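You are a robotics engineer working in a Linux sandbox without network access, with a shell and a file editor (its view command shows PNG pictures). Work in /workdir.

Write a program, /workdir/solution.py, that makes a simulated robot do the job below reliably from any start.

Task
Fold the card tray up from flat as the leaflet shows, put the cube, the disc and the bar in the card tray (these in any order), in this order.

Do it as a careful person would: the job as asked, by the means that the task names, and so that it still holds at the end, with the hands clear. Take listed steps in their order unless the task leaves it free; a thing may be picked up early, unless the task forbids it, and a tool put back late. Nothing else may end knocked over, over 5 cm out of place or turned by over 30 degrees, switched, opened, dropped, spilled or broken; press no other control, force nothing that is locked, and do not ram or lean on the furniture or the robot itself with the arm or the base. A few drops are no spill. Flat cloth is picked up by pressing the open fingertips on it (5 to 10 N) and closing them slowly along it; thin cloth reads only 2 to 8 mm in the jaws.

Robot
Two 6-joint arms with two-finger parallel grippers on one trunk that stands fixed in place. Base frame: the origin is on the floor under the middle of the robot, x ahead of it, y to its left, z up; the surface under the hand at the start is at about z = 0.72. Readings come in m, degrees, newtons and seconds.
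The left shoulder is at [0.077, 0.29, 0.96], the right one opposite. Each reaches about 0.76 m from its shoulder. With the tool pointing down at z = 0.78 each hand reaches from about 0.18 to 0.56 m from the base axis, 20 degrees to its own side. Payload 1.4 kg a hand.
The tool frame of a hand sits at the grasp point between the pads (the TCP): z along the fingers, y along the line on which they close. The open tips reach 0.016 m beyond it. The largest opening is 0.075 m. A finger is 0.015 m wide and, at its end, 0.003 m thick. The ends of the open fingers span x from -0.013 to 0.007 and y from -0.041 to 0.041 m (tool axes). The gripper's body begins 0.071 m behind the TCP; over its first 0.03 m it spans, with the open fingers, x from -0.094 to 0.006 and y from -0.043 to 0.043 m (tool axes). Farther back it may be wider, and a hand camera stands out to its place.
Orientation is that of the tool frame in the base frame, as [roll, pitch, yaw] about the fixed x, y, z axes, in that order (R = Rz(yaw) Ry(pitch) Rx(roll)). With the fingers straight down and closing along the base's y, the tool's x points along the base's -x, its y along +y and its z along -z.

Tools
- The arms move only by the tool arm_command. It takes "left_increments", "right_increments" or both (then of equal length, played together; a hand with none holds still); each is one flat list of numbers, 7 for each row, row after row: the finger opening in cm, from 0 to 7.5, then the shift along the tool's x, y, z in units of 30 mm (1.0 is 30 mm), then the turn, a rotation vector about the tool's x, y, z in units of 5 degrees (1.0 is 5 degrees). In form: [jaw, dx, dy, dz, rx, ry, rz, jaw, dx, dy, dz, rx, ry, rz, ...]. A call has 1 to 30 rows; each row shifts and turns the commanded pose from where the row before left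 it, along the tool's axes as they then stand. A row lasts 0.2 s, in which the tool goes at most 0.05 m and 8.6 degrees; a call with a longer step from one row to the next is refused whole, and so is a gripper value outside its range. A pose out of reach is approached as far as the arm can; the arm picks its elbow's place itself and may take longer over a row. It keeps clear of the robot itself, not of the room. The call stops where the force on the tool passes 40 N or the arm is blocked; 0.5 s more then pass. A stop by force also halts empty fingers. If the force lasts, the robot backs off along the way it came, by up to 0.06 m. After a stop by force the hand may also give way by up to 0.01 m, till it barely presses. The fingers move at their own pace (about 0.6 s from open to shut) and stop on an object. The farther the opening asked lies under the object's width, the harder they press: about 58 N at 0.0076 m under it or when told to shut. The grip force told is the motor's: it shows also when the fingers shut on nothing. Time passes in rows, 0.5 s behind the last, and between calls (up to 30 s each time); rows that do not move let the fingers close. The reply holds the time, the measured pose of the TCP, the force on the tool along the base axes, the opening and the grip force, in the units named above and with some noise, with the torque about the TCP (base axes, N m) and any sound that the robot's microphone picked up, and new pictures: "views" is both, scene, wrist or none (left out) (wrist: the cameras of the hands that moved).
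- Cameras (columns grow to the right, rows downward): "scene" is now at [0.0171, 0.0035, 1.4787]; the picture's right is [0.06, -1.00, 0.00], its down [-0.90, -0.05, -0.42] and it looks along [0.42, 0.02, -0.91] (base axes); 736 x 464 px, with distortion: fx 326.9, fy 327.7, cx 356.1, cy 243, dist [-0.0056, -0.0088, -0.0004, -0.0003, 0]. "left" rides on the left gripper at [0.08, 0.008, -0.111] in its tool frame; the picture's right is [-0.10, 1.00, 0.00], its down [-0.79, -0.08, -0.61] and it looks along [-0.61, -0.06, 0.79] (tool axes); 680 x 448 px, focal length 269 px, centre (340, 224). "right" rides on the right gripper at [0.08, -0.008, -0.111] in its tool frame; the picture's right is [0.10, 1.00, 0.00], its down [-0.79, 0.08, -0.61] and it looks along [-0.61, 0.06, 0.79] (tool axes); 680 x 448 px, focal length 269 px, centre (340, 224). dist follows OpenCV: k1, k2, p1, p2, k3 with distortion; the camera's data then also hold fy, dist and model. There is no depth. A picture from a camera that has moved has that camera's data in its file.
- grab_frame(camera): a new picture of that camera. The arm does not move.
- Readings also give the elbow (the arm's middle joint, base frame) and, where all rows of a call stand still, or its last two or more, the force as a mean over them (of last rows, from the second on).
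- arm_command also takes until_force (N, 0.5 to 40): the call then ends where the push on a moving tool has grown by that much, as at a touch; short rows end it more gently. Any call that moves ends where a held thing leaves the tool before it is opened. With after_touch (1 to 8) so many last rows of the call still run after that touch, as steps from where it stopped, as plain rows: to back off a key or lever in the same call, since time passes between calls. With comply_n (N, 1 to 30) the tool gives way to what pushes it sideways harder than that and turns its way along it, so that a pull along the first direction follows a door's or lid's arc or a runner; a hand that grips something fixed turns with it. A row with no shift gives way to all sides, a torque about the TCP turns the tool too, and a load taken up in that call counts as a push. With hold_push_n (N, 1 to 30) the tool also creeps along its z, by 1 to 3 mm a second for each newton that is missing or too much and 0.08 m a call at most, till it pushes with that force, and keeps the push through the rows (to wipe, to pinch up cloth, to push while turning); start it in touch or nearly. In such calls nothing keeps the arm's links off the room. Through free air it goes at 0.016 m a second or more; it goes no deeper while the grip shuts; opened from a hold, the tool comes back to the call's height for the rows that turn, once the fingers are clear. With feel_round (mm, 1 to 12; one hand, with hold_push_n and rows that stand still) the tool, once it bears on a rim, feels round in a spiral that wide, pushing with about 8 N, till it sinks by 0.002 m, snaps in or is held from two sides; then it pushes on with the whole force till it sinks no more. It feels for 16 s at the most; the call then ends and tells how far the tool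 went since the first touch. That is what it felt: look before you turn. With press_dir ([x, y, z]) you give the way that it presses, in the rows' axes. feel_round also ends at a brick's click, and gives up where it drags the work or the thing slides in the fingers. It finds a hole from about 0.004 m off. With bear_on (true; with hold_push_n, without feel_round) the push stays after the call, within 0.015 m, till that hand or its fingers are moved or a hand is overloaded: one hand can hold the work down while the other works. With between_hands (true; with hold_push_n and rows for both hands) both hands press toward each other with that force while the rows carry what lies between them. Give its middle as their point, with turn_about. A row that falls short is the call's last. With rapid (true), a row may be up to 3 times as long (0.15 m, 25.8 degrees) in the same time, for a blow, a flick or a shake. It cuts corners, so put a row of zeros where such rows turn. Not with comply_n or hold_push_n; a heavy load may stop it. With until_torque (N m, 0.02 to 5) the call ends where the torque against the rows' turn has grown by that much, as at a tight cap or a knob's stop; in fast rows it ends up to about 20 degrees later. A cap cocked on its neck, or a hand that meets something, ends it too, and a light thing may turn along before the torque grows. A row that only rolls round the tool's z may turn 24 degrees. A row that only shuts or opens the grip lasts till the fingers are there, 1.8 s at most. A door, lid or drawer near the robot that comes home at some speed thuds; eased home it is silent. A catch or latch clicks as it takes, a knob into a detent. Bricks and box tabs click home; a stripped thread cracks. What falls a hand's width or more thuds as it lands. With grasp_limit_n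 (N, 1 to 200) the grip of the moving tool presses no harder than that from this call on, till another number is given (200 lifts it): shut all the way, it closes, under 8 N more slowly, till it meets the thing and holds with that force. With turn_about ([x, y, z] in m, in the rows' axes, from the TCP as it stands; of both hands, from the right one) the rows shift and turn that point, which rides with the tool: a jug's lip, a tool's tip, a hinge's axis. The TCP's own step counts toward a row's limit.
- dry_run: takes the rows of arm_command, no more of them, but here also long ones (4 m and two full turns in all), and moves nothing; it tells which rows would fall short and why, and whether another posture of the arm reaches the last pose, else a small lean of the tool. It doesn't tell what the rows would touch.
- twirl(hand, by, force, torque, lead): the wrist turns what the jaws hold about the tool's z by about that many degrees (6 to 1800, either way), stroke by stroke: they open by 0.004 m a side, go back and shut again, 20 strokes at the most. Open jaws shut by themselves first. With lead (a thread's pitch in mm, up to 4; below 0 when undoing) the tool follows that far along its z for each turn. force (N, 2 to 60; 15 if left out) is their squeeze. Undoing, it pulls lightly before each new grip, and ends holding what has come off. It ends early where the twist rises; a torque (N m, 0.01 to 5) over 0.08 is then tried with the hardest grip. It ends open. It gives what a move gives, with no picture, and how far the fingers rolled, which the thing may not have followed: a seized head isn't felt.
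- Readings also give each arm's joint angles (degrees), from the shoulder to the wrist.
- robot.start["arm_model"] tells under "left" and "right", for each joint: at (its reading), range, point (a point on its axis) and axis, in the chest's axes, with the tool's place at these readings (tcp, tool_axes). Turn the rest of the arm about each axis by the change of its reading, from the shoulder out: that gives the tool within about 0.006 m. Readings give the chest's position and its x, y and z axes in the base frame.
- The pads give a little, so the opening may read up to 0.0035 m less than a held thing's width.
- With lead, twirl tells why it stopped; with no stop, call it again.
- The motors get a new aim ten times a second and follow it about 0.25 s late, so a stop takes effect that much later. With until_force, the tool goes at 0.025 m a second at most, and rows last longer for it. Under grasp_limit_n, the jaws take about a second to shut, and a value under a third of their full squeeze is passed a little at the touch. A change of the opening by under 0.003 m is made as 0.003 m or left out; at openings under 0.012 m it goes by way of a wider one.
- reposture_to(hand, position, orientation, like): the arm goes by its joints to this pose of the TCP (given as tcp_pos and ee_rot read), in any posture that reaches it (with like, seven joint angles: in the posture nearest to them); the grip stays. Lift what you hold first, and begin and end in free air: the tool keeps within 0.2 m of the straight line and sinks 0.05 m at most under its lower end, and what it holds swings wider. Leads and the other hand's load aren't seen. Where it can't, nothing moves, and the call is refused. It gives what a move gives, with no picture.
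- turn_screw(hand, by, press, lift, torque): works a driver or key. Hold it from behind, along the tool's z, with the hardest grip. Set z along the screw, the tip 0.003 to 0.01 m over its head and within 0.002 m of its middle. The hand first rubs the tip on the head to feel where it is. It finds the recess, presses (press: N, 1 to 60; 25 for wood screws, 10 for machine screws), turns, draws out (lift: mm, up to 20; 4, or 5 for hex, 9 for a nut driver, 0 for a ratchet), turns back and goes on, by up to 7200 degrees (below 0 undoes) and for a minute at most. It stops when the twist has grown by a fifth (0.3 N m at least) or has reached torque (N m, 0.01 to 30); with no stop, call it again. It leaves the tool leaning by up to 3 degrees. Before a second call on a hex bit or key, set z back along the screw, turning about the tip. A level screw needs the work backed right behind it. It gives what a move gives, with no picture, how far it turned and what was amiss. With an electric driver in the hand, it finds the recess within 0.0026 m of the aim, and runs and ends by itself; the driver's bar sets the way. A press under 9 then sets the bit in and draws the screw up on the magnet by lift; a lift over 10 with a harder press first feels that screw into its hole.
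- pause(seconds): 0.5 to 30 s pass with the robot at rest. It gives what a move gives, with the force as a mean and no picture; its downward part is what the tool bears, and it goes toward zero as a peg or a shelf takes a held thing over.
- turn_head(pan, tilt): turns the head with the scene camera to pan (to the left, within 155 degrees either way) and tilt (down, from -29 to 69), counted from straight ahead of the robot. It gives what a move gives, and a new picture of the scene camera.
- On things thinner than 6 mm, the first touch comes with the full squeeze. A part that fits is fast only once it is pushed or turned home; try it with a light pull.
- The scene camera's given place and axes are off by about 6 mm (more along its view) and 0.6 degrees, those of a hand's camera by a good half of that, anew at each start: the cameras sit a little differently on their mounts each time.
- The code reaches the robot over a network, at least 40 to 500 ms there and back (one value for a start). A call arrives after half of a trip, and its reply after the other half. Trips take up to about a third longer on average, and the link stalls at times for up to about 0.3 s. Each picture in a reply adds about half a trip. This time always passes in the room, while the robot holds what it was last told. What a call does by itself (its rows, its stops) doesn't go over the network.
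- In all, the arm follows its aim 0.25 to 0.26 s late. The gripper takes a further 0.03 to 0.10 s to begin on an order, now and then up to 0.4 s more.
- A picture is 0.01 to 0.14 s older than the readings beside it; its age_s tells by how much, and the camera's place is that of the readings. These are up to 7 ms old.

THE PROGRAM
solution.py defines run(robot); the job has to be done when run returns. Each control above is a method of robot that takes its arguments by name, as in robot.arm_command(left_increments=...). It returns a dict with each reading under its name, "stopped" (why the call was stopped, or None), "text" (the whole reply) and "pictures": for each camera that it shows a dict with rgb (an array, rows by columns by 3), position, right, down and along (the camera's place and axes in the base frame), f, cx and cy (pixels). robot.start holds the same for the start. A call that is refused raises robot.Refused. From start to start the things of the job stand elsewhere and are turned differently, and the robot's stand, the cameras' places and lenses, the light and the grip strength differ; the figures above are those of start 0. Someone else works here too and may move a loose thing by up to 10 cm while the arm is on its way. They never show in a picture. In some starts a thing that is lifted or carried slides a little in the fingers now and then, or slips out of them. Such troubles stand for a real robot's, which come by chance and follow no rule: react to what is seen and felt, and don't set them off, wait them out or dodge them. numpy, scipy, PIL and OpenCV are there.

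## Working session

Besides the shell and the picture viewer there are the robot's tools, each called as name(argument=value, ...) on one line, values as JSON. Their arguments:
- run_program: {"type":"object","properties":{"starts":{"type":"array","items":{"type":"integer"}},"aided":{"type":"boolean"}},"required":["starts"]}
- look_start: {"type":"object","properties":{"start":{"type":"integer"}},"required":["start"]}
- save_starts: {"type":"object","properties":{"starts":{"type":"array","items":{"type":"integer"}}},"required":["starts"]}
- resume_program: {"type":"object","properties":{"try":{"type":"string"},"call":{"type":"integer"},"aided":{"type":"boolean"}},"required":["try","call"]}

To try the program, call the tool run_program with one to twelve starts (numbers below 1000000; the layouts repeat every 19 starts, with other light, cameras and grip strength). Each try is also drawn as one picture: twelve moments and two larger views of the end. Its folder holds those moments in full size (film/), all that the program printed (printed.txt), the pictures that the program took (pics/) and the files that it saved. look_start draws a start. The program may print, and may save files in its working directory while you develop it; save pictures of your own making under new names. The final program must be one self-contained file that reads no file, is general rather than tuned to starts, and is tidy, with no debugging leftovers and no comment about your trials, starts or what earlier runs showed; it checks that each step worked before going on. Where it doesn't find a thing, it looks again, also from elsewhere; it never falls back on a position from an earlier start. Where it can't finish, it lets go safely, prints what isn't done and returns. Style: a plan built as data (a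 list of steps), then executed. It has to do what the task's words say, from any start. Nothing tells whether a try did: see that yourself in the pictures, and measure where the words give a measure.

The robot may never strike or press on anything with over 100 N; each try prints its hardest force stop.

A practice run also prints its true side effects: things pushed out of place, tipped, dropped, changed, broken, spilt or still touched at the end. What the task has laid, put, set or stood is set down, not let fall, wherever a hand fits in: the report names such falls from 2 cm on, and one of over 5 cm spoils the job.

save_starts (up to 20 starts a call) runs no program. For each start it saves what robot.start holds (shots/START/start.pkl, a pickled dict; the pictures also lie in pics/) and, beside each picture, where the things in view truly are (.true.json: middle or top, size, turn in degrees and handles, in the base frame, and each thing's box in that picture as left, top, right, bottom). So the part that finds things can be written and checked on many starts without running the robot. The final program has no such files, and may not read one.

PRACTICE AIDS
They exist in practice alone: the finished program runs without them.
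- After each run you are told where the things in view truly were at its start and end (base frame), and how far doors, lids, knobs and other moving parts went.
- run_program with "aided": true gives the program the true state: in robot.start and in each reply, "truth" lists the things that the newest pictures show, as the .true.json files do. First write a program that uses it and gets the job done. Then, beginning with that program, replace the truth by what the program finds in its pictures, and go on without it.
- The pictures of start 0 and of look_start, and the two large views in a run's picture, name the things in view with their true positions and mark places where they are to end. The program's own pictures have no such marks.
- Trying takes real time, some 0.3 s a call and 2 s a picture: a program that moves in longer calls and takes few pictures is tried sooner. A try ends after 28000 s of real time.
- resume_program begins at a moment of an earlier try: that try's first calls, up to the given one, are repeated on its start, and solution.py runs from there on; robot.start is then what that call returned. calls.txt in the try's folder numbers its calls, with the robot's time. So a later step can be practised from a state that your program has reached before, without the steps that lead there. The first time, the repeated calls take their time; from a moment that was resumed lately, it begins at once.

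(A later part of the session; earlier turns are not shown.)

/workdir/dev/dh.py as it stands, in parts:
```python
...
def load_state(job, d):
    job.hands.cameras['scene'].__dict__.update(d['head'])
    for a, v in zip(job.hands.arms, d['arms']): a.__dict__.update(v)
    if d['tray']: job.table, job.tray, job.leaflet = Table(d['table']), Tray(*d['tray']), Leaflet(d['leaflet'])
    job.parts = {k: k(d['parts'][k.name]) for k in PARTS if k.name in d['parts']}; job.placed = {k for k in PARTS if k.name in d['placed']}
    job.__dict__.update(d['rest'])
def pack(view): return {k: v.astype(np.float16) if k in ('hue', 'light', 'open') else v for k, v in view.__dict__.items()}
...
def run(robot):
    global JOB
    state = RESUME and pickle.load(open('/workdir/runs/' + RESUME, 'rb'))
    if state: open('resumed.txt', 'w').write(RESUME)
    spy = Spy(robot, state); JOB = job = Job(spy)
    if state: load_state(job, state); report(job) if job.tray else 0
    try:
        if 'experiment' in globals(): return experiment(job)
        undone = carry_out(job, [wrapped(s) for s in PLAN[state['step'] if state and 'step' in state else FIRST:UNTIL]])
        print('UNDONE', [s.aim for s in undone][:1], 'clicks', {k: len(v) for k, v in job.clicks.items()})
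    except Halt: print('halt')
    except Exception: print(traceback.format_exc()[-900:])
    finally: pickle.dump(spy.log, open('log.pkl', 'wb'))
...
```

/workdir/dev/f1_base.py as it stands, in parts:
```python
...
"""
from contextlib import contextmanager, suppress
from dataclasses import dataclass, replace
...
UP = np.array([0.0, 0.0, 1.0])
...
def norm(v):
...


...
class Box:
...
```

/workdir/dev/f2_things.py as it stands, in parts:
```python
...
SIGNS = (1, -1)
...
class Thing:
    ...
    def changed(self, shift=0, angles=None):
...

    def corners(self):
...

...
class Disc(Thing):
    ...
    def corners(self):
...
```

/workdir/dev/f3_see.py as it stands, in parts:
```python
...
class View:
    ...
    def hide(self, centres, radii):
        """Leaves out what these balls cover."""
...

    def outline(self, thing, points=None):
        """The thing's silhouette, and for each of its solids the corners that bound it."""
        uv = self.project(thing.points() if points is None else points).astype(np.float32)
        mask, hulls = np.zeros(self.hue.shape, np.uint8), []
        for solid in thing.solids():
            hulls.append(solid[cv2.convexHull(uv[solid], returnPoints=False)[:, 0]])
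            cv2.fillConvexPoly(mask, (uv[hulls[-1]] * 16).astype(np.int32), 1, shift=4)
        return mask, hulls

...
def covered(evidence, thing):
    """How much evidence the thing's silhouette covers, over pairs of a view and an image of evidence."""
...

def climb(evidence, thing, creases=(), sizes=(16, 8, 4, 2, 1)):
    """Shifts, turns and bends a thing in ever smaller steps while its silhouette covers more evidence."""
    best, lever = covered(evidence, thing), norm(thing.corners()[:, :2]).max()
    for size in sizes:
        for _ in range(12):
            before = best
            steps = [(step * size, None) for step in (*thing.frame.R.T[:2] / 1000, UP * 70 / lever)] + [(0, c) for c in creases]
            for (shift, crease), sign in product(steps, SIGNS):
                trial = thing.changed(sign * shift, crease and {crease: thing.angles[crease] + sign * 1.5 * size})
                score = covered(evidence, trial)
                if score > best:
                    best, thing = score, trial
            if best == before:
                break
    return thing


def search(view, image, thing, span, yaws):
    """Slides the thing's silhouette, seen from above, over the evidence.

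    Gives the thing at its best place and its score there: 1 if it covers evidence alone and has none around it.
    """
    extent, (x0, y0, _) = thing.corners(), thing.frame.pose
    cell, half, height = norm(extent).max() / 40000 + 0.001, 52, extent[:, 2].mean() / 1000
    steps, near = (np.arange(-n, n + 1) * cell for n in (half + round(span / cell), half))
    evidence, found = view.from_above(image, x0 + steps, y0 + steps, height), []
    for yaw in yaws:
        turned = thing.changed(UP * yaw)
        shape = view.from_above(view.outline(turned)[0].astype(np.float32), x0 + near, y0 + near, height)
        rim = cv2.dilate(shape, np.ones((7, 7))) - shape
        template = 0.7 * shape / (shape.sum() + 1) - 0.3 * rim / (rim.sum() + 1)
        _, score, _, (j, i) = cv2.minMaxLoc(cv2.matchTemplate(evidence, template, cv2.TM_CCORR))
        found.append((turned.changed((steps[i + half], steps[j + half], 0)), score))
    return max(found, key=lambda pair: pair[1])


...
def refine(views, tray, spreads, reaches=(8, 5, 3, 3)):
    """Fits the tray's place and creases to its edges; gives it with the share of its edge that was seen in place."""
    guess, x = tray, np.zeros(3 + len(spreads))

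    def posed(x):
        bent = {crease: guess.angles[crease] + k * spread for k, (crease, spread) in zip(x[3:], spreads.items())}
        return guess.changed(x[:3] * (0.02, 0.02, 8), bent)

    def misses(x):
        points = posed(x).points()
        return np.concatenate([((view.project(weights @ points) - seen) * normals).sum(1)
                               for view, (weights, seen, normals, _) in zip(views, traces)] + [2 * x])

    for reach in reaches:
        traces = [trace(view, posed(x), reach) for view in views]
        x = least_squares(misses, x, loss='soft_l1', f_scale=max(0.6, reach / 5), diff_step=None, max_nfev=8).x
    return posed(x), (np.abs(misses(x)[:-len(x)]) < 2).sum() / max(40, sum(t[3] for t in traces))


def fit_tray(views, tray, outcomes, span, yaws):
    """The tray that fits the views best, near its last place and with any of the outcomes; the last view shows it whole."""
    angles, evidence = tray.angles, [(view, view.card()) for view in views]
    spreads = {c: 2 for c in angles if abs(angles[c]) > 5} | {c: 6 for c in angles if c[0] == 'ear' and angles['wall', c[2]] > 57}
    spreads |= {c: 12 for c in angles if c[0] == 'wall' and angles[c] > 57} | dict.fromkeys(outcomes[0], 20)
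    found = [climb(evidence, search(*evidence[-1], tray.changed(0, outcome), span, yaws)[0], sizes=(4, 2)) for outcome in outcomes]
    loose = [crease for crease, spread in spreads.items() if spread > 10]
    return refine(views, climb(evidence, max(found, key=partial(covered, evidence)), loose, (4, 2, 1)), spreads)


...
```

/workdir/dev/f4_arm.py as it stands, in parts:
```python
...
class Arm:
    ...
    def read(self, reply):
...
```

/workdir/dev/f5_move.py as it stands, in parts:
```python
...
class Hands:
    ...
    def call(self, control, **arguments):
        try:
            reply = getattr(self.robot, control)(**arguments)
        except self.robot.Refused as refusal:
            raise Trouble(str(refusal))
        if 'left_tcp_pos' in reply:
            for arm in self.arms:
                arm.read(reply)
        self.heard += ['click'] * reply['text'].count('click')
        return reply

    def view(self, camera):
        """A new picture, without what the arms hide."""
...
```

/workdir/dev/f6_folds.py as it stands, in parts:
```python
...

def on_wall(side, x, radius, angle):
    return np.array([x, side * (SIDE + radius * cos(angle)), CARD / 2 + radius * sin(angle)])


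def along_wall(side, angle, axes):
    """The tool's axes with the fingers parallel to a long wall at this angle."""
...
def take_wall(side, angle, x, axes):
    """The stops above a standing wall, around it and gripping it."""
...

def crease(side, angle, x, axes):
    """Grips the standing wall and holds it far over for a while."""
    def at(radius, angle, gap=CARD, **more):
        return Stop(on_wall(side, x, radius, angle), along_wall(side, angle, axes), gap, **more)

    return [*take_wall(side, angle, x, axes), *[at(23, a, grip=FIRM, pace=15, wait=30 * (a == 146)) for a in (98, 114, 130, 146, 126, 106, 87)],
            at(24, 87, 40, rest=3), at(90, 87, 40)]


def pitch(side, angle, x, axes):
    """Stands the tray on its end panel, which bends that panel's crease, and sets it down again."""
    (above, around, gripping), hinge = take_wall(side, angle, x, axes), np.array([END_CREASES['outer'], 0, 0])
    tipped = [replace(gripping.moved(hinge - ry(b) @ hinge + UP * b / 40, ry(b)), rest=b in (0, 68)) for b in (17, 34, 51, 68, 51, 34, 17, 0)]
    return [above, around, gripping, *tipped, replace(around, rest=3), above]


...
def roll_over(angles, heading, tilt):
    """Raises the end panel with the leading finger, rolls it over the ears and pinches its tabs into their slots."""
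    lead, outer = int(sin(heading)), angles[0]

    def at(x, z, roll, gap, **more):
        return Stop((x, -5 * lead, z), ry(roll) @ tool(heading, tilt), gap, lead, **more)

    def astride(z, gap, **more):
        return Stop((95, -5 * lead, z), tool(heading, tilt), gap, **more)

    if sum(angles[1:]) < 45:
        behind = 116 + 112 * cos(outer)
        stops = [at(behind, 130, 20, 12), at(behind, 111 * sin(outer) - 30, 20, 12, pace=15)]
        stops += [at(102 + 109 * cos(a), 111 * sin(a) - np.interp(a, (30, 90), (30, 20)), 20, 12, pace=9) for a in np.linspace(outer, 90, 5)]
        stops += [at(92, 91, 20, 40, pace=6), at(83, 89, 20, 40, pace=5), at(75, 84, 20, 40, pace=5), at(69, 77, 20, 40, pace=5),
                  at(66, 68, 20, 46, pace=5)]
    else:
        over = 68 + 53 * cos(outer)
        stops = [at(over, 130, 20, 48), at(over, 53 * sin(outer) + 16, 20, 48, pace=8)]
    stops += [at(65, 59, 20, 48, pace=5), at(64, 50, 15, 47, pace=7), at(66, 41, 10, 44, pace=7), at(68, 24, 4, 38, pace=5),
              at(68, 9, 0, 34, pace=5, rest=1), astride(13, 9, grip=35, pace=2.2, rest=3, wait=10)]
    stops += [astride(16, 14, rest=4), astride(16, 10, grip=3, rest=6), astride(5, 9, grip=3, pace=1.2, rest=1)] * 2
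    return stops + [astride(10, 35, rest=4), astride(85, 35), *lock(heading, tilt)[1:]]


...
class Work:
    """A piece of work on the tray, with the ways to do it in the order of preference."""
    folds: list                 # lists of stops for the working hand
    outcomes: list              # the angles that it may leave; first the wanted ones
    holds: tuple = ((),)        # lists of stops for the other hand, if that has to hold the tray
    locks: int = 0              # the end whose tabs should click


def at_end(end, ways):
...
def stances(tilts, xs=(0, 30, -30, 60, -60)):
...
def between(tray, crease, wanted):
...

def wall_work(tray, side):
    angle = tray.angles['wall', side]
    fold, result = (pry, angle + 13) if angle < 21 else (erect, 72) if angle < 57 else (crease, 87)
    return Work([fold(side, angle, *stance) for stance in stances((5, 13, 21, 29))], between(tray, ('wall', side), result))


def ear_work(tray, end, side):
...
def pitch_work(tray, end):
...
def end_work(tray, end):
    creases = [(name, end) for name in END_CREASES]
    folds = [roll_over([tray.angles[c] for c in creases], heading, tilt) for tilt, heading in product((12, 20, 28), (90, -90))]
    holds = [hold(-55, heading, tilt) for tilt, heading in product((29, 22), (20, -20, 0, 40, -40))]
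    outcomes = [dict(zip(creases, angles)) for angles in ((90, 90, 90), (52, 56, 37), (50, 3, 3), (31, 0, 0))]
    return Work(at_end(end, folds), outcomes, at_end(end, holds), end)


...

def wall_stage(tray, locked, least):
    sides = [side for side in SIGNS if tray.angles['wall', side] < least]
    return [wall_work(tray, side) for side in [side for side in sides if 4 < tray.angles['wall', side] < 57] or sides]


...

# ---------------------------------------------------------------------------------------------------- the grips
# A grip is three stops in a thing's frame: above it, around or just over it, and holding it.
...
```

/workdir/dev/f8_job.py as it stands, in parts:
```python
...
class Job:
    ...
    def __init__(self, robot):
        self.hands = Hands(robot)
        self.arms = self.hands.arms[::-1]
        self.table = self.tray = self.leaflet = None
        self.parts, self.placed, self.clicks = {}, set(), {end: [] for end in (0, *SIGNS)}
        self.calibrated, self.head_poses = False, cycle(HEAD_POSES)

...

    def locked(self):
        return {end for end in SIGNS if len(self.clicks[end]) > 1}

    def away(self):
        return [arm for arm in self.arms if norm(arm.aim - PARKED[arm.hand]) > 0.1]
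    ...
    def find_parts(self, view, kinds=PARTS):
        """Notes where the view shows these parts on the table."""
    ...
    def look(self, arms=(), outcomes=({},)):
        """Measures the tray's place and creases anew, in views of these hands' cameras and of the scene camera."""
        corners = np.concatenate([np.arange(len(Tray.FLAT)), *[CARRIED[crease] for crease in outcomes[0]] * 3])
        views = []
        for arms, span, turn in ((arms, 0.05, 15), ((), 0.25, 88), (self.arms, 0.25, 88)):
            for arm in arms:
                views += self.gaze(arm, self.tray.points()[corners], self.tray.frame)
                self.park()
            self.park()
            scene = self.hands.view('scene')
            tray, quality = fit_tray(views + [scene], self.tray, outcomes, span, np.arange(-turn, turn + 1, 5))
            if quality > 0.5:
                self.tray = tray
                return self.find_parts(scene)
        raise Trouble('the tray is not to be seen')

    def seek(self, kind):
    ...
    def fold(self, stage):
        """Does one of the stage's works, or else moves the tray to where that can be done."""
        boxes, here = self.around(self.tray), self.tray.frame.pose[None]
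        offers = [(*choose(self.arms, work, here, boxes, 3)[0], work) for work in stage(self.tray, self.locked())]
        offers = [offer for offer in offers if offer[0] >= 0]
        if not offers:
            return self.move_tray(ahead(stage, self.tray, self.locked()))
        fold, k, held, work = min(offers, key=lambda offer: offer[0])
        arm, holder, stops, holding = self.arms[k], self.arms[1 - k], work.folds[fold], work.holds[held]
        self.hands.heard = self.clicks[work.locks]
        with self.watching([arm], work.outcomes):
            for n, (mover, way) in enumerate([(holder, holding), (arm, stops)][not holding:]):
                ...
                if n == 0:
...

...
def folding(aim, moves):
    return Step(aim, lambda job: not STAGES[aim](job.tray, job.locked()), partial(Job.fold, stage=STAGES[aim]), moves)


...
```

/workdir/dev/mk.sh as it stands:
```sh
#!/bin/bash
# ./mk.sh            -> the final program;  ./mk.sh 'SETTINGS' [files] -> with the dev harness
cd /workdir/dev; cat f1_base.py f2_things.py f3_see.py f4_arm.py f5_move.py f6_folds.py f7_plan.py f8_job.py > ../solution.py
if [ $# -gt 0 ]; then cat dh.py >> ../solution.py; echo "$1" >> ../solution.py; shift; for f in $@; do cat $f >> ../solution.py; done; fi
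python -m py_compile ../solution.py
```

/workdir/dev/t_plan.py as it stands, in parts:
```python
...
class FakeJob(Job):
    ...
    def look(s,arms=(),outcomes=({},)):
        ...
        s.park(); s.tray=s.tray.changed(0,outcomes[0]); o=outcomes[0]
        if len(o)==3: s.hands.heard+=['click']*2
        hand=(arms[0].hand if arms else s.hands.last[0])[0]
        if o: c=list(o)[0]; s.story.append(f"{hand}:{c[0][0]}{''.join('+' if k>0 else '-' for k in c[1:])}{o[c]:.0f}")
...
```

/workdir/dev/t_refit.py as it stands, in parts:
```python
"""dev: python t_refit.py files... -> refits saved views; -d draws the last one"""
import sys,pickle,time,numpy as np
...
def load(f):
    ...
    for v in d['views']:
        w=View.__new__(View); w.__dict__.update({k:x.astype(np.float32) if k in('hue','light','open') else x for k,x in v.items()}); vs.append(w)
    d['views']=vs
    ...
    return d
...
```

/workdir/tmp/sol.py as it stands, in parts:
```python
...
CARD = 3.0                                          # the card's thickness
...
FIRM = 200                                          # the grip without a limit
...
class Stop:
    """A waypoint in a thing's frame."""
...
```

View /workdir/tmp/a.png

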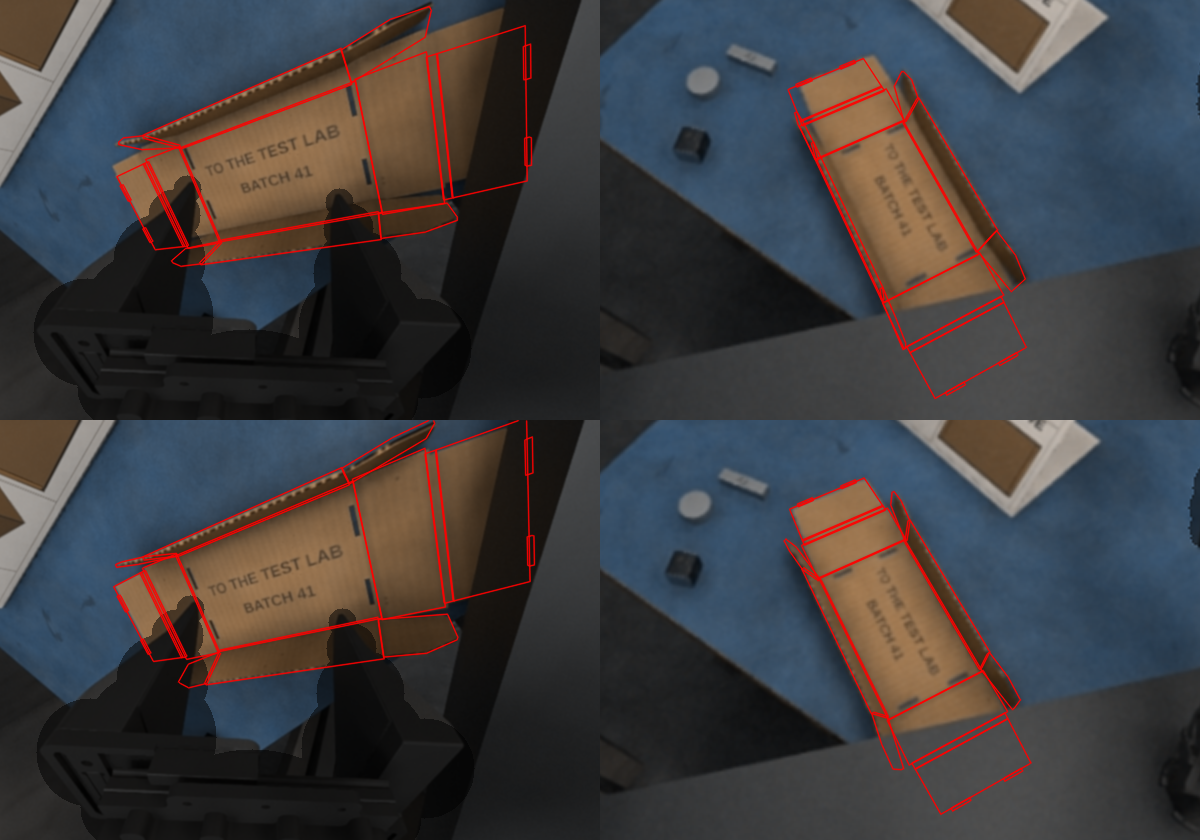

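```bash
cd /workdir/dev; python - <<'E'
s=open('f3_see.py').read()
s=s.replace('''    def outline(self, thing, points=None):''','''    def hide_shelf(self):
        """Leaves out what lies behind the robot's own shelf."""
        rays = np.insert((np.dstack(np.indices(self.hue.shape)[::-1]) - self.c) / self.f, 2, 1, -1) @ self.R.T
        for z in SHELF.centre[2] + SHELF.half[2] * np.array(SIGNS):
            self.open[(rays[..., 2] < 0) & (self.pos[0] + (z - self.pos[2]) * rays[..., 0] / np.minimum(rays[..., 2], -1e-3) < SHELF.half[0])] = 0

    def outline(self, thing, points=None):''')
s=s.replace('''def search(view, image''','''def sample(evidence, tray, spreads):
    """Draws trays around a guess, and again around the best of them, until they agree on what covers most evidence."""
    rng, size = np.random.default_rng(0), 3 + len(spreads)
    best = rng.normal(size=(100, size)) * 0.6
    best[0] = 0
    for _ in range(12):
        drawn = np.vstack([best[:5], rng.multivariate_normal(best.mean(0), 1.3 * np.cov(best.T) + 1e-3 * np.eye(size), 120)])
        best = drawn[np.argsort([30 * x @ x - covered(evidence, varied(tray, spreads, x)) for x in drawn])[:25]]
    return varied(tray, spreads, best[0])


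def varied(tray, spreads, x):
    """The tray shifted, turned and bent by multiples of what is to be expected."""
    return tray.changed(x[:3] * (0.015, 0.015, 5), {c: tray.angles[c] + k * spread for k, (c, spread) in zip(x[3:], spreads.items())})


def search(view, image''')
old=s[s.index("    guess, x = tray, np.zeros(3 + len(spreads))"):s.index("    def misses(x):\n        points = posed")]
s=s.replace(old,"    posed, x = partial(varied, tray, spreads), np.zeros(3 + len(spreads))\n\n")
s=s.replace('''    loose = [crease for crease, spread in spreads.items() if spread > 10]
    return refine(views, climb(evidence, max(found, key=partial(covered, evidence)), loose, (4, 2, 1)), spreads)''','''    loose = {crease: spread for crease, spread in spreads.items() if spread > 5}
    return refine(views, sample(evidence, max(found, key=partial(covered, evidence)), loose), spreads)''')
old=s[s.index("def climb("):s.index("def sample(")]
new='''def climb(evidence, thing, sizes=(16, 8, 4, 2, 1)):
    """Shifts and turns a thing in ever smaller steps while its silhouette covers more evidence."""
    best, lever = covered(evidence, thing), norm(thing.corners()[:, :2]).max()
    for size in sizes:
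        for _ in range(12):
            before = best
            for step, sign in product((*thing.frame.R.T[:2] / 1000, UP * 70 / lever), SIGNS):
                trial = thing.changed(sign * size * step)
                score = covered(evidence, trial)
                if score > best:
                    best, thing = score, trial
            if best == before:
                break
    return thing


'''
s=s.replace(old,new)
open('f3_see.py','w').write(s)
s=open('f4_arm.py').read()
line=[l for l in s.split('\n') if l.startswith('PLATE =')][0]
s=s.replace(line+'\n','').replace('PLATE','SHELF'); open('f4_arm.py','w').write(s)
s=open('f1_base.py').read(); s=s.rstrip('\n')+"\n\n\nSHELF = Box(np.array([0.0, 0.0, 0.825]), np.eye(3), np.array([0.158, 0.5, 0.033]))      # the robot's own\n\n\n"; open('f1_base.py','w').write(s)
s=open('f7_plan.py').read().replace('PLATE','SHELF'); open('f7_plan.py','w').write(s)
s=open('f5_move.py').read().replace("        for arm in self.arms:\n            view.hide(","        view.hide_shelf()\n        for arm in self.arms:\n            view.hide("); open('f5_move.py','w').write(s)
s=open('t_refit.py').read().replace("vs.append(w)","w.hide_shelf(); vs.append(w)"); open('t_refit.py','w').write(s)
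E
tail -8 f1_base.py; head -3 f2_things.py; python t_refit.py ../runs/06[3-8]*/fit_*.pkl
```

```text
    def distance(self, points):
        beyond = np.abs((points - self.centre) @ self.axes) - self.half
        return norm(np.maximum(beyond, 0)) + np.minimum(beyond.max(-1), 0)


SHELF = Box(np.array([0.0, 0.0, 0.825]), np.eye(3), np.array([0.158, 0.5, 0.033]))      # the robot's own


# ---------------------------------------------------------------------------------------------------- the things

CARD = 3.0                                          # the card's thickness
063_start0/fit_61.pkl 2 q1.00 (was 0.84) err [ 0.6 -0.3] -0  1.3s
063_start0/fit_78.pkl 2 q1.00 (was 0.84) err [ 1.1 -0.4] -0  1.2s
063_start0/fit_96.pkl 2 q1.00 (was 0.83) err [1.4 0.4] -0  1.2s
064_start0/fit_114.pkl 2 q1.00 (was 0.83) err [1.1 0.6] 0  1.2s
064_start0/fit_62.pkl 2 q1.00 (was 0.83) err [ 1.  -0.5] 0  1.2s
064_start0/fit_88.pkl 2 q1.00 (was 0.83) err [ 1.1 -0.3] -0  1.2s
065_start0/fit_106.pkl 2 q1.00 (was 0.83) err [ 0.9 -0.5] 0  1.2s
065_start0/fit_116.pkl 2 q0.99 (was 0.82) err [1.  0.1] -0  1.2s
065_start0/fit_135.pkl 2 q1.00 (was 0.86) err [-0.9  0.4] -0  1.2s
065_start0/fit_156.pkl 2 q1.00 (was 0.86) err [-0.9  0.9] 0  1.2s
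065_start0/fit_180.pkl 2 q1.00 (was 0.86) err [-1.   0.2] -0  1.2s
065_start0/fit_199.pkl 2 q0.99 (was 0.84) err [-0.5  0.8] -0  1.2s
065_start0/fit_221.pkl 2 q1.00 (was 0.85) err [-1.2  1.1] 1  1.2s
065_start0/fit_246.pkl 2 q1.00 (was 0.84) err [-0.7  0.3] 0  1.2s
065_start0/fit_256.pkl 2 q0.97 (was 0.84) err [-1.5 -0.5] -0  1.2s
065_start0/fit_61.pkl 2 q1.00 (was 0.83) err [0.7 0.6] 0  1.2s
065_start0/fit_84.pkl 2 q1.00 (was 0.84) err [0. 1.] 0  1.2s
066_start0/fit_276.pkl 2 q0.99 (was 0.78) err [ 0.4 -0.5] -0  1.3s
066_start0/fit_296.pkl 2 q0.96 (was 0.78) err [-0.3  0. ] 0  1.3s
066_start0/fit_315.pkl 2 q0.96 (was 0.76) err [-0.2 -0.9] 0  1.2s
066_start0/fit_335.pkl 2 q0.96 (was 0.77) err [ 0.2 -0.3] 0  1.2s
066_start0/fit_355.pkl 2 q0.96 (was 0.77) err [-0.1  0.2] 0  1.2s
066_start0/fit_375.pkl 2 q0.96 (was 0.77) err [-0.1 -0.9] 0  1.2s
067_start0/fit_284.pkl 2 q0.96 (was 0.76) err [-0.6 -0.5] 0  1.2s
067_start0/fit_312.pkl 2 q0.98 (was 0.78) err [ 0.2 -0.5] -0  1.2s
068_start0/fit_265.pkl 2 q0.95 (was 0.75) err [-0.   0.2] -0  1.2s
068_start0/fit_274.pkl 2 q0.97 (was 0.82) err [-0.6  1.2] 0 e-- 2/-9 1.2s
068_start0/fit_283.pkl 2 q0.93 (was 0.67) err [-0.3 -0.2] -0 e-- 16/-9 1.2s
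068_start0/fit_292.pkl 2 q0.95 (was 0.65) err [ 1.2 -0.2] -0  1.2s
068_start0/fit_302.pkl 2 q0.94 (was 0.65) err [ 0.7 -0.6] 0  1.2s
068_start0/fit_311.pkl 2 q0.93 (was 0.66) err [ 0.3 -0.1] 1 e+- -2/-9 e-+ -12/-8 1.3s
068_start0/fit_321.pkl 2 q0.93 (was 0.64) err [ 1.1 -0.5] -0 e+- 4/-9 1.2s
```

```bash
cd /workdir/dev; python - <<'E'
s=open('f3_see.py').read()
s=s.replace("{c: 6 for c in angles if c[0] == 'ear'","{c: 4 for c in angles if c[0] == 'ear'"); open('f3_see.py','w').write(s)
s=open('f6_folds.py').read()
old=s[s.index("def crease("):s.index("def pitch(side")]
new='''def crease(side, angle, x, axes, angles=(98, 114, 130, 146, 126, 106)):
    """Grips the standing wall and holds it far over for a while."""
    def at(radius, angle, gap=CARD, **more):
        return Stop(on_wall(side, x, radius, angle), along_wall(side, angle, axes), gap, **more)

    return [*take_wall(side, angle, x, axes), *[at(23, a, grip=FIRM, pace=15, wait=30 * (a > 140)) for a in (*angles, 87)],
            at(24, 87, 40, rest=3), at(90, 87, 40)]


def straighten(side, angle, x, axes):
    """Brings back a creased wall that has been pushed outward."""
    return crease(side, angle, x, axes, (96, 96))


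'''
s=s.replace(old,new)
s=s.replace('''    locks: int = 0              # the end whose tabs should click
''','''    mark: tuple = None          # what it is to prove: that a wall is square or that an end is locked
''')
s=s.replace('''def wall_work(tray, side):
    angle = tray.angles['wall', side]
    fold, result = (pry, angle + 13) if angle < 21 else (erect, 72) if angle < 57 else (crease, 87)
    return Work([fold(side, angle, *stance) for stance in stances((5, 13, 21, 29))], between(tray, ('wall', side), result))
''','''def wall_work(tray, marks, side):
    angle, square = tray.angles['wall', side], straighten if ('square', side) in marks else crease
    fold, result = (pry, angle + 13) if angle < 21 else (erect, 72) if angle < 57 else (square, 87)
    folds = [fold(side, angle, *stance) for stance in stances((5, 13, 21, 29))]
    return Work(folds, between(tray, ('wall', side), result), mark=('square', side))
''')
s=s.replace("at_end(end, holds), end)","at_end(end, holds), ('locked', end))")
old=s[s.index("def wall_stage("):s.index("# ---------------------------------------------------------------------------------------------------- the grips")]
new='''def wall_stage(tray, marks, least):
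    sides = [side for side in SIGNS if tray.angles['wall', side] < least]
    urgent = [side for side in sides if 4 < tray.angles['wall', side] < 57] or [side for side in sides if ('square', side) not in marks]
    return [wall_work(tray, marks, side) for side in urgent or sides]


def ear_stage(tray, marks):
    return [ear_work(tray, end, side) for end, side in product(SIGNS, SIGNS)
            if tray.angles['ear', end, side] < 74 and ('locked', end) not in marks and tray.angles['top', end] < 30]


def end_stage(tray, marks):
    ends = [end for end in SIGNS if ('locked', end) not in marks]
    repairs = wall_stage(tray, marks, 79) if len(ends) == 2 else []
    return (repairs or ear_stage(tray, marks) or [end_work(tray, end) for end in ends if tray.angles['outer', end] > 20]
            or [pitch_work(tray, end) for end in ends])


STAGES = {'stand the long walls up': partial(wall_stage, least=57), 'crease the long walls square': partial(wall_stage, least=SQUARE),
          'swing the ears in': ear_stage, 'roll the ends over and lock their tabs': end_stage}


def ahead(stage, tray, marks):
    """The works that are left from a stage on, if each turns out as wanted."""
    stages = list(STAGES.values())
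    for stage in stages[stages.index(stage):]:
        while works := stage(tray, marks):
            yield works[0]
            tray = tray.changed(0, works[0].outcomes[0])
            marks = marks | ({works[0].mark} if min(works[0].outcomes[0].values()) > SQUARE else set())


'''
s=s.replace(old,new)
s=s.replace('''def on_wall(side''','''SQUARE = 82                                         # a wall that rests at this angle is creased enough


def on_wall(side''',1)
open('f6_folds.py','w').write(s)
s=open('f8_job.py').read()
s=s.replace("self.parts, self.placed, self.clicks = {}, set(), {end: [] for end in (0, *SIGNS)}","self.parts, self.placed, self.marks, self.clicks = {}, set(), set(), defaultdict(list)")
s=s.replace('''    def locked(self):
        return {end for end in SIGNS if len(self.clicks[end]) > 1}

''','')
s=s.replace("self.locked()","self.marks").replace("job.locked()","job.marks")
s=s.replace("        self.hands.heard = self.clicks[work.locks]\n","        self.hands.heard = self.clicks[work.mark]\n        self.marks.discard(work.mark)\n")
s=s.replace('''                self.tray = tray
                return self.find_parts(scene)''','''                self.tray = tray
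                self.marks |= {('square', side) for side in SIGNS if tray.angles['wall', side] > SQUARE}
                self.marks |= {('locked', end) for end in SIGNS if len(self.clicks['locked', end]) > 1}
                return self.find_parts(scene)''')
open('f8_job.py','w').write(s)
s=open('f1_base.py').read().replace("from contextlib","from collections import defaultdict\nfrom contextlib"); open('f1_base.py','w').write(s)
s=open('dh.py').read().replace("job.__dict__.update(d['rest'])","job.__dict__.update({k: v for k, v in d['rest'].items() if k != 'clicks' or 'marks' in d['rest']})").replace("{k: len(v) for k, v in job.clicks.items()}","{k: len(v) for k, v in job.clicks.items() if v}"); open('dh.py','w').write(s)
s=open('t_plan.py').read().replace("        if len(o)==3: s.hands.heard+=['click']*2\n","        if len(o)==3: s.marks.add(('locked',list(o)[0][1]))\n        s.marks|={('square',k) for k in SIGNS if s.tray.angles['wall',k]>SQUARE}\n"); open('t_plan.py','w').write(s)
E
python t_plan.py 0 | cut -c1-300; ./mk.sh 'RESUME="065_start0/state_256.pkl"; FIRST=3; UNTIL=99; ACTS=9; VERBOSE="wrist"'
```

```text
0 [   0.326   -0.109 -165.   ] r:w+13 r:w+26 r:w+72 r:w-13 r:w-26 r:w-72 r:w+87 r:w-87 [r 0.35,-0.12,-100] r:e++90 l:e-+90 r:e+-90 [r 0.33,-0.12,90] r:e--90 r:o-31 r:o-90 r:o+31 l:o+90 l:part1 l:part2 l:part3 | ok 7s rows 2496
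```

resume_program(try="065_start0", call=256, aided=true)

```text
start 0: the program ran to its end; ended at 1157 s after 113 calls; force stops 0; side effects: none; picture: runs/069_start0/film.png
truly, at the start (base frame, m): card tray middle [0.326, -0.109, 0.721], turned -165.0 degrees; cube middle [0.438, 0.164, 0.736], turned 66.0 degrees; card tray inside top [0.327, -0.113, 0.723], turned -165.0 degrees; disc middle [0.531, 0.146, 0.73], turned 163.0 degrees; bar middle [0.557, 0.08, 0.729], turned 144.0 degrees; card tray front wall middle [0.303, -0.024, 0.721], turned to 0.0 degrees (shut 90.0, open 0.0); card tray back wall middle [0.348, -0.195, 0.721], turned to 0.0 degrees (shut 90.0, open 0.0); card tray right outer wall middle [0.205, -0.141, 0.721], turned to 0.0 degrees (shut 90.0, open 0.0); card tray left outer wall middle [0.446, -0.077, 0.721], turned to 0.0 degrees (shut 90.0, open 0.0); card tray right front ear middle [0.185, -0.057, 0.721], turned to 0.0 degrees (shut 90.0, open 0.0); card tray left front ear middle [0.421, 0.006, 0.721], turned to 0.0 degrees (shut 90.0, open 0.0); card tray right wall top middle [0.176, -0.149, 0.721], turned to 0.0 degrees (shut 90.0, open 0.0); card tray left wall top middle [0.475, -0.07, 0.721], turned to 0.0 degrees (shut 90.0, open 0.0); card tray right back ear middle [0.23, -0.225, 0.721], turned to 0.0 degrees (shut 90.0, open 0.0); card tray left back ear middle [0.466, -0.162, 0.721], turned to 0.0 degrees (shut 90.0, open 0.0); card tray right inner wall middle [0.147, -0.157, 0.721], turned to 0.0 degrees (shut 90.0, open 0.0)
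truly, at the end (base frame, m): card tray middle [0.331, -0.119, 0.722], turned 91.0 degrees; cube middle [0.438, 0.164, 0.736], turned 66.0 degrees; card tray inside top [0.327, -0.119, 0.723], turned 91.0 degrees; disc middle [0.531, 0.146, 0.73], turned 163.0 degrees; bar middle [0.557, 0.08, 0.729], turned 144.0 degrees; card tray left inner wall middle [0.334, -0.303, 0.723], turned to 0.0 degrees (shut 90.0, open 0.0); card tray left back ear middle [0.296, -0.214, 0.748], turned to 90.0 degrees (shut 90.0, open 0.0); black hose plug middle [0.174, -0.518, 0.727], turned 45.0 degrees; card tray left wall top middle [0.333, -0.274, 0.722], turned to 0.8 degrees (shut 90.0, open 0.0); black air hose middle [0.076, -0.421, 0.724]; card tray left outer wall middle [0.333, -0.244, 0.722], turned to 0.7 degrees (shut 90.0, open 0.0); card tray left front ear middle [0.368, -0.213, 0.748], turned to 90.6 degrees (shut 90.0, open 0.0); red hose plug middle [0.148, -0.558, 0.727], turned 45.0 degrees; red air hose middle [0.043, -0.453, 0.724]; card tray right inner wall middle [0.328, 0.065, 0.722], turned to -0.0 degrees (shut 90.0, open 0.0); card tray back wall middle [0.268, -0.12, 0.748], turned to 86.6 degrees (shut 90.0, open 0.0)
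truly, parts that move: card tray front wall turns from 90 (shut) to 0 (open) degrees: 0 at the start, 0 to 145.6 on the way, 87.4 at the end; card tray back wall turns from 90 (shut) to 0 (open) degrees: 0 at the start, 0 to 145 on the way, 86.6 at the end; card tray right outer wall turns from 90 (shut) to 0 (open) degrees: 0 at the start, -0.9 to 1.1 on the way, -0 at the end; card tray left outer wall turns from 90 (shut) to 0 (open) degrees: 0 at the start, -0.1 to 1 on the way, 0.7 at the end; card tray right front ear turns from 90 (shut) to 0 (open) degrees: 0 at the start, -21.2 to 151.6 on the way, 90.7 at the end; card tray left front ear turns from 90 (shut) to 0 (open) degrees: 0 at the start, -21.2 to 151.3 on the way, 90.6 at the end; card tray right wall top turns from 90 (shut) to 0 (open) degrees: 0 at the start, 0 to 1 on the way, 0.6 at the end; card tray left wall top turns from 90 (shut) to 0 (open) degrees: 0 at the start, -0.1 to 0.9 on the way, 0.8 at the end
265 t729 crease r11@258 q0.93 (0.321,-0.094,-165) err [-0.1  0.3] -0 w- 69/70 w+ 87/87 e-+ -8/-8 e++ -7/-8 
274 t785 crease r11@267 q0.97 (0.317,-0.077,-165) err [-0.4  1.4] 0 w- 86/87 w+ 73/73 e-- 0/-9 e+- -8/-9 
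281 t805 crease r7@276 q0.92 (0.316,-0.072,-164) err [0.6 1.3] -0 w+ 86/87 
289 t831 swing r11@283 q0.91 (0.330,-0.063,-90) err [0.  0.2] 1 e-- -10/-9 
306 t902 swing l2@291 r13@294 q0.94 (0.331,-0.063,-91) err [ 0.2 -0.1] 0 e++ 92/90 
324 t974 swing r2@308 l13@312 q0.98 (0.332,-0.061,-90) err [0.3 2.1] 1 e-+ 96/90 
342 t1048 swing l2@326 r13@330 q0.87 (0.332,-0.063,-90) err [-0.8  0.2] 1 e+- 82/91 
351 t1084 swing r16@344 q0.96 (0.330,-0.118,91) err [-0.2 -0.5] -0 
369 t1157 swing l2@353 r13@357 q0.95 (0.331,-0.119,91) err [-0.3  0.2] 0 e-- 100/91 
halt
```

```bash
cd /workdir/dev; ./mk.sh 'RESUME="069_start0/state_369.pkl"; FIRST=5; UNTIL=99; ACTS=4; VERBOSE="wrist"'
```

```text
(no output)
```

resume_program(try="069_start0", call=369, aided=true)

```text
start 0: the program ran to its end; ended at 1356 s after 58 calls; force stops 0; side effects: none; picture: runs/070_start0/film.png
truly, at the start (base frame, m): card tray middle [0.326, -0.109, 0.721], turned -165.0 degrees; cube middle [0.438, 0.164, 0.736], turned 66.0 degrees; card tray inside top [0.327, -0.113, 0.723], turned -165.0 degrees; disc middle [0.531, 0.146, 0.73], turned 163.0 degrees; bar middle [0.557, 0.08, 0.729], turned 144.0 degrees; card tray front wall middle [0.303, -0.024, 0.721], turned to 0.0 degrees (shut 90.0, open 0.0); card tray back wall middle [0.348, -0.195, 0.721], turned to 0.0 degrees (shut 90.0, open 0.0); card tray right outer wall middle [0.205, -0.141, 0.721], turned to 0.0 degrees (shut 90.0, open 0.0); card tray left outer wall middle [0.446, -0.077, 0.721], turned to 0.0 degrees (shut 90.0, open 0.0); card tray right front ear middle [0.185, -0.057, 0.721], turned to 0.0 degrees (shut 90.0, open 0.0); card tray left front ear middle [0.421, 0.006, 0.721],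 turned to 0.0 degrees (shut 90.0, open 0.0); card tray right wall top middle [0.176, -0.149, 0.721], turned to 0.0 degrees (shut 90.0, open 0.0); card tray left wall top middle [0.475, -0.07, 0.721], turned to 0.0 degrees (shut 90.0, open 0.0); card tray right back ear middle [0.23, -0.225, 0.721], turned to 0.0 degrees (shut 90.0, open 0.0); card tray left back ear middle [0.466, -0.162, 0.721], turned to 0.0 degrees (shut 90.0, open 0.0); card tray right inner wall middle [0.147, -0.157, 0.721], turned to 0.0 degrees (shut 90.0, open 0.0)
truly, at the end (base frame, m): card tray middle [0.336, -0.119, 0.721], turned 92.0 degrees; cube middle [0.438, 0.164, 0.736], turned 66.0 degrees; card tray inside top [0.332, -0.119, 0.723], turned 92.0 degrees; disc middle [0.531, 0.146, 0.73], turned 163.0 degrees; bar middle [0.557, 0.08, 0.729], turned 144.0 degrees; card tray left wall top middle [0.338, -0.214, 0.774], turned to 92.4 degrees (shut 90.0, open 0.0); black hose plug middle [0.174, -0.518, 0.727], turned 45.0 degrees; black air hose middle [0.076, -0.421, 0.724]; card tray left outer wall middle [0.338, -0.217, 0.748], turned to 89.5 degrees (shut 90.0, open 0.0); card tray left inner wall middle [0.338, -0.21, 0.748], turned to 86.8 degrees (shut 90.0, open 0.0); red hose plug middle [0.148, -0.558, 0.727], turned 45.0 degrees; red air hose middle [0.043, -0.453, 0.724]; card tray right wall top middle [0.332, 0.011, 0.767], turned to 51.8 degrees (shut 90.0, open 0.0); card tray back wall middle [0.274, -0.121, 0.748], turned to 89.1 degrees (shut 90.0, open 0.0); yellow hose plug middle [0.115, -0.592, 0.727], turned 45.0 degrees; yellow air hose middle [0.01, -0.486, 0.724]
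truly, parts that move: card tray front wall turns from 90 (shut) to 0 (open) degrees: 0 at the start, 0 to 145.6 on the way, 88.2 at the end; card tray back wall turns from 90 (shut) to 0 (open) degrees: 0 at the start, 0 to 145 on the way, 89.1 at the end; card tray right outer wall turns from 90 (shut) to 0 (open) degrees: 0 at the start, -0.9 to 90.5 on the way, 51.9 at the end; card tray left outer wall turns from 90 (shut) to 0 (open) degrees: 0 at the start, -0.1 to 90.5 on the way, 89.5 at the end; card tray right front ear turns from 90 (shut) to 0 (open) degrees: 0 at the start, -21.2 to 151.6 on the way, 88.5 at the end; card tray left front ear turns from 90 (shut) to 0 (open) degrees: 0 at the start, -21.2 to 151.3 on the way, 89.5 at the end; card tray right wall top turns from 90 (shut) to 0 (open) degrees: 0 at the start, 0 to 99.6 on the way, 51.8 at the end; card tray left wall top turns from 90 (shut) to 0 (open) degrees: 0 at the start, -0.1 to 99.1 on the way, 92.4 at the end
378 t1184 roll r12@371 q0.94 (0.335,-0.115,92) err [-0.2  0.7] -0 o- 26/26 
   [389] heard: click, click
398 t1253 roll l2@380 r28@383 q1.00 (0.336,-0.117,92) err [-0.5  0.9] -0 o- 87/90 t- 86/92 i- 85/87 
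407 t1284 roll r12@400 q0.95 (0.335,-0.118,91) err [-1.1  0.6] 0 w+ 90/89 e+- 86/88 o+ 30/28 
427 t1356 roll r2@409 l28@412 q0.84 (0.335,-0.118,91) err [-0.6  1. ] -1 o+ 52/52 t+ 77/52 i+ 42/66 
halt
```

```bash
cd /workdir/dev; python lg.py 070 380 394 | cut -c1-200; echo; python lg.py 070 409 423 | cut -c1-220
```

```text
381 l 14 tip [56.1  1.1  0.2] h-159 t28 r-0 F [ 8.3  6.  15.7] jaw 40/40.0 g0 rbe=90 rfe=90 bw=87 fw=87 lbe=90 lfe=90 low=26 
382 l 1 tip [55.6  2.  -0.6] h-159 t28 r-0 F [ 9.3  6.8 21.4] jaw 40/40.0 g0 rbe=90 rfe=90 bw=87 fw=87 lbe=90 lfe=90 low=26 
383 r 7 tip [-221.7    4.3  126.8] h-95 t11 r20 F [ 2.   4.7 -0.3] jaw 12/11.9 g0 rbe=90 rfe=90 bw=87 fw=87 lbe=90 lfe=90 
384 r 30 tip [-99.6   2.7  79.4] h-94 t12 r20 F [-2.5  0.8  3.9] jaw 40/39.7 g0 liw=13 lwt=22 rbe=90 rfe=89 low=90 lbe=91 lfe=90 bw=87 fw=87 
385 r 22 tip [-84.7   3.5   9.6] h-90 t12 r0 F [-2.6  2.1  5.2] jaw 34/33.3 g1 liw=51 low=90 lwt=99 lbe=90 lfe=90 rbe=90 rfe=88 bw=87 fw=87 
386 r 8 tip [-96.1   2.8  11.2] h-90 t12 r-1 F [-1.3  0.7 -2.4] jaw 0/8.7 g36 low=90 liw=111 lwt=69 lbe=90 lfe=90 rbe=90 rfe=88 bw=87 fw=87 
387 r P tip [-96.4   2.5  11.3] h-90 t12 r-1 F [-2.6  0.5 -2.4] jaw 0/8.7 g36  
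388 r 5 tip [-95.5   2.   13.4] h-90 t12 r-0 F [-1.4 -1.2 -5.9] jaw 14/13.9 g1 liw=104 low=89 lwt=70 lbe=90 lfe=90 rbe=90 rfe=88 bw=86 fw=87 
389 r 18 tip [-97.2   3.3   9.6] h-90 t12 r-1 F [-2.4  3.9 24.7] jaw 0/9.3 g21 liw=101 low=90 lwt=80 lbe=90 lfe=90 rbe=90 rfe=88 bw=87 fw=87 
390 r 5 tip [-95.1   1.1  13.9] h-90 t12 r-0 F [-2.5  1.  -3.1] jaw 14/14.2 g0 liw=100 low=90 lwt=80 lbe=90 lfe=90 rbe=90 rfe=88 bw=88 fw=88 
391 r 18 tip [-97.1   1.5   6.5] h-90 t12 r-1 F [-1.4  0.7  9.2] jaw 0/9.3 g6 low=90 liw=100 lwt=80 lbe=90 lfe=90 rbe=90 rfe=88 bw=88 fw=88 
392 r 26 tip [-90.3  -4.5  97.6] h-90 t13 r0 F [ 0.5 -0.9 -2.5] jaw 0/0.0 g41 rbe=90 rfe=88 lwt=92 bw=88 liw=87 fw=88 low=90 lfe=90 lbe=90 
393 l 7 tip [ 51.1  -1.3 128.5] h-160 t30 r-0 F [-0.5 -0.3 -1.9] jaw 40/40.0 g0 lwt=92 liw=87 low=90 lbe=90 lfe=90 rbe=90 rfe=88 bw=88 fw=88 
394 l 13 tip [387.5  89.1 237.3] h-106 t12 r1 F [-1.6 -2.8  1.8] jaw 75/75.1 g0 lwt=92 liw=87 low=90 lfe=90 lbe=90 fw=88 bw=88 rbe=90 rfe=88 

410 r 14 tip [-50.1  -0.9   1.5] h19 t30 r0 F [-1.4  0.8 16.6] jaw 40/39.7 g0 liw=87 low=89 lwt=92 fw=88 bw=89 rbe=90 rfe=88 row=27 
411 r 1 tip [-49.6  -0.3   0.8] h19 t30 r0 F [-1.5  1.2 21.9] jaw 40/39.7 g0 liw=87 low=89 lwt=92 fw=88 bw=89 rbe=90 rfe=88 row=27 
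412 l 9 tip [221.4   5.9 128.4] h-86 t12 r-20 F [1.  0.6 2.8] jaw 12/12.2 g0 liw=87 low=89 lwt=92 fw=88 bw=89 rbe=90 rfe=88 row=27 
413 l 30 tip [102.7   8.4  78.4] h-86 t11 r-20 F [6.8 2.9 2.6] jaw 40/40.0 g0 riw=12 liw=87 rwt=16 low=89 lwt=92 row=90 rbe=90 fw=88 bw=89 rfe=90 
414 l 21 tip [81.6  6.4 10.5] h-90 t12 r-1 F [4.6 3.2 4.3] jaw 34/34.2 g1 riw=49 row=90 rwt=100 rbe=90 liw=87 rfe=90 low=89 lwt=92 fw=88 bw=89 
415 l 8 tip [94.   6.2 11.3] h-90 t12 r0 F [-3.6 -2.9 -0.2] jaw 0/8.7 g36 riw=111 row=90 rwt=69 rbe=90 rfe=90 liw=87 low=89 lwt=92 fw=88 bw=89 
416 l P tip [94.1  6.3 11.3] h-90 t12 r0 F [-1.  -1.9 -0.3] jaw 0/8.7 g36  
417 l 5 tip [94.1  5.5 13.6] h-90 t12 r0 F [ 2.3  1.7 -1.1] jaw 14/13.6 g0 riw=107 row=90 rwt=70 rbe=90 rfe=90 liw=87 low=89 lwt=92 fw=88 bw=89 
418 l 18 tip [94.   6.6  8.5] h-90 t12 r0 F [ 1.6  0.8 10.1] jaw 0/10.1 g7 row=90 riw=110 rwt=69 rbe=90 rfe=90 liw=87 low=89 lwt=92 fw=88 bw=89 
419 l 5 tip [93.7  4.9 11.1] h-90 t12 r-0 F [-0.6 -0.9 -3.8] jaw 14/14.2 g0 row=90 riw=106 rwt=70 rbe=90 rfe=90 liw=87 low=89 lwt=92 fw=88 bw=89 
420 l 18 tip [94.   6.4  6.6] h-90 t12 r0 F [4.6 3.8 6.2] jaw 0/10.7 g4 row=90 riw=109 rwt=70 rbe=90 rfe=90 liw=87 low=89 lwt=92 fw=88 bw=89 
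421 l 26 tip [89.8  2.1 95.3] h-90 t12 r-0 F [-0.  -1.7 -3.1] jaw 0/0.0 g44 liw=87 low=89 lwt=92 rwt=70 fw=88 bw=89 riw=108 row=90 rfe=90 rbe=90 
422 r 7 tip [-51.5  -6.  127. ] h20 t30 r-1 F [-0.3  0.2 -2.3] jaw 40/40.0 g0 riw=66 rwt=52 rbe=89 rfe=88 row=52 lwt=92 liw=87 low=90 bw=89 fw=88 
423 r 21 tip [-256.7  113.   237.2] h-119 t14 r1 F [ 0.3 -2.2  1.4] jaw 75/75.1 g0 riw=66 rwt=52 rbe=89 rfe=88 row=52 bw=89 fw=88 lwt=92 liw=87 lbe=90 low=90 
```

```bash
cd /workdir/dev; python - <<'E'
s=open('f6_folds.py').read()
old="    stops += [astride(16, 14, rest=4), astride(16, 10, grip=3, rest=6), astride(5, 9, grip=3, pace=1.2, rest=1)] * 2\n"
new='''    for grip in (14, 20, 3):
        stops += [astride(17, 14, rest=4), astride(17, 10, grip=grip, rest=6), astride(5, 9, grip=grip, pace=1.2, rest=1)]
'''
assert old in s; open('f6_folds.py','w').write(s.replace(old,new))
E
./mk.sh 'RESUME="070_start0/state_407.pkl"; FIRST=5; UNTIL=99; ACTS=1; VERBOSE="wrist"'
```

```text
(no output)
```

resume_program(try="070_start0", call=407, aided=true)

```text
start 0: the program ran to its end; ended at 1362 s after 22 calls; force stops 0; side effects: none; picture: runs/071_start0/film.png
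truly, at the start (base frame, m): card tray middle [0.326, -0.109, 0.721], turned -165.0 degrees; cube middle [0.438, 0.164, 0.736], turned 66.0 degrees; card tray inside top [0.327, -0.113, 0.723], turned -165.0 degrees; disc middle [0.531, 0.146, 0.73], turned 163.0 degrees; bar middle [0.557, 0.08, 0.729], turned 144.0 degrees; card tray front wall middle [0.303, -0.024, 0.721], turned to 0.0 degrees (shut 90.0, open 0.0); card tray back wall middle [0.348, -0.195, 0.721], turned to 0.0 degrees (shut 90.0, open 0.0); card tray right outer wall middle [0.205, -0.141, 0.721], turned to 0.0 degrees (shut 90.0, open 0.0); card tray left outer wall middle [0.446, -0.077, 0.721], turned to 0.0 degrees (shut 90.0, open 0.0); card tray right front ear middle [0.185, -0.057, 0.721], turned to 0.0 degrees (shut 90.0, open 0.0); card tray left front ear middle [0.421, 0.006, 0.721], turned to 0.0 degrees (shut 90.0, open 0.0); card tray right wall top middle [0.176, -0.149, 0.721], turned to 0.0 degrees (shut 90.0, open 0.0); card tray left wall top middle [0.475, -0.07, 0.721], turned to 0.0 degrees (shut 90.0, open 0.0); card tray right back ear middle [0.23, -0.225, 0.721], turned to 0.0 degrees (shut 90.0, open 0.0); card tray left back ear middle [0.466, -0.162, 0.721], turned to 0.0 degrees (shut 90.0, open 0.0); card tray right inner wall middle [0.147, -0.157, 0.721], turned to 0.0 degrees (shut 90.0, open 0.0)
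truly, at the end (base frame, m): card tray middle [0.336, -0.119, 0.721], turned 92.0 degrees; cube middle [0.438, 0.164, 0.736], turned 66.0 degrees; card tray inside top [0.332, -0.119, 0.723], turned 92.0 degrees; disc middle [0.531, 0.146, 0.73], turned 163.0 degrees; bar middle [0.557, 0.08, 0.729], turned 144.0 degrees; card tray left wall top middle [0.338, -0.214, 0.774], turned to 92.4 degrees (shut 90.0, open 0.0); black hose plug middle [0.174, -0.518, 0.727], turned 45.0 degrees; black air hose middle [0.076, -0.421, 0.724]; card tray left outer wall middle [0.338, -0.217, 0.748], turned to 89.5 degrees (shut 90.0, open 0.0); card tray left inner wall middle [0.338, -0.21, 0.748], turned to 86.8 degrees (shut 90.0, open 0.0); red hose plug middle [0.148, -0.558, 0.727], turned 45.0 degrees; red air hose middle [0.043, -0.453, 0.724]; card tray back wall middle [0.274, -0.12, 0.748], turned to 89.2 degrees (shut 90.0, open 0.0); yellow hose plug middle [0.115, -0.592, 0.727], turned 45.0 degrees; yellow air hose middle [0.01, -0.486, 0.724]; card tray right wall top middle [0.333, -0.023, 0.775], turned to 89.3 degrees (shut 90.0, open 0.0)
truly, parts that move: card tray front wall turns from 90 (shut) to 0 (open) degrees: 0 at the start, 0 to 88.9 on the way, 88.9 at the end; card tray back wall turns from 90 (shut) to 0 (open) degrees: 0 at the start, 0 to 89.2 on the way, 89.2 at the end; card tray right outer wall turns from 90 (shut) to 0 (open) degrees: 0 at the start, 0 to 90.5 on the way, 89.4 at the end; card tray left outer wall turns from 90 (shut) to 0 (open) degrees: 0 at the start, 0 to 90.5 on the way, 89.5 at the end; card tray right front ear turns from 90 (shut) to 0 (open) degrees: 0 at the start, 0 to 90.7 on the way, 89.5 at the end;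 card tray left front ear turns from 90 (shut) to 0 (open) degrees: 0 at the start, 0 to 90.6 on the way, 89.5 at the end; card tray right wall top turns from 90 (shut) to 0 (open) degrees: 0 at the start, 0 to 99.6 on the way, 89.3 at the end; card tray left wall top turns from 90 (shut) to 0 (open) degrees: 0 at the start, 0 to 99.1 on the way, 92.4 at the end
   [423] heard: click, click
429 t1362 roll r2@409 l31@412 q0.99 (0.336,-0.117,92) err [-0.1  2.1] -0 o+ 95/89 t+ 85/89 i+ 89/90 
halt
```

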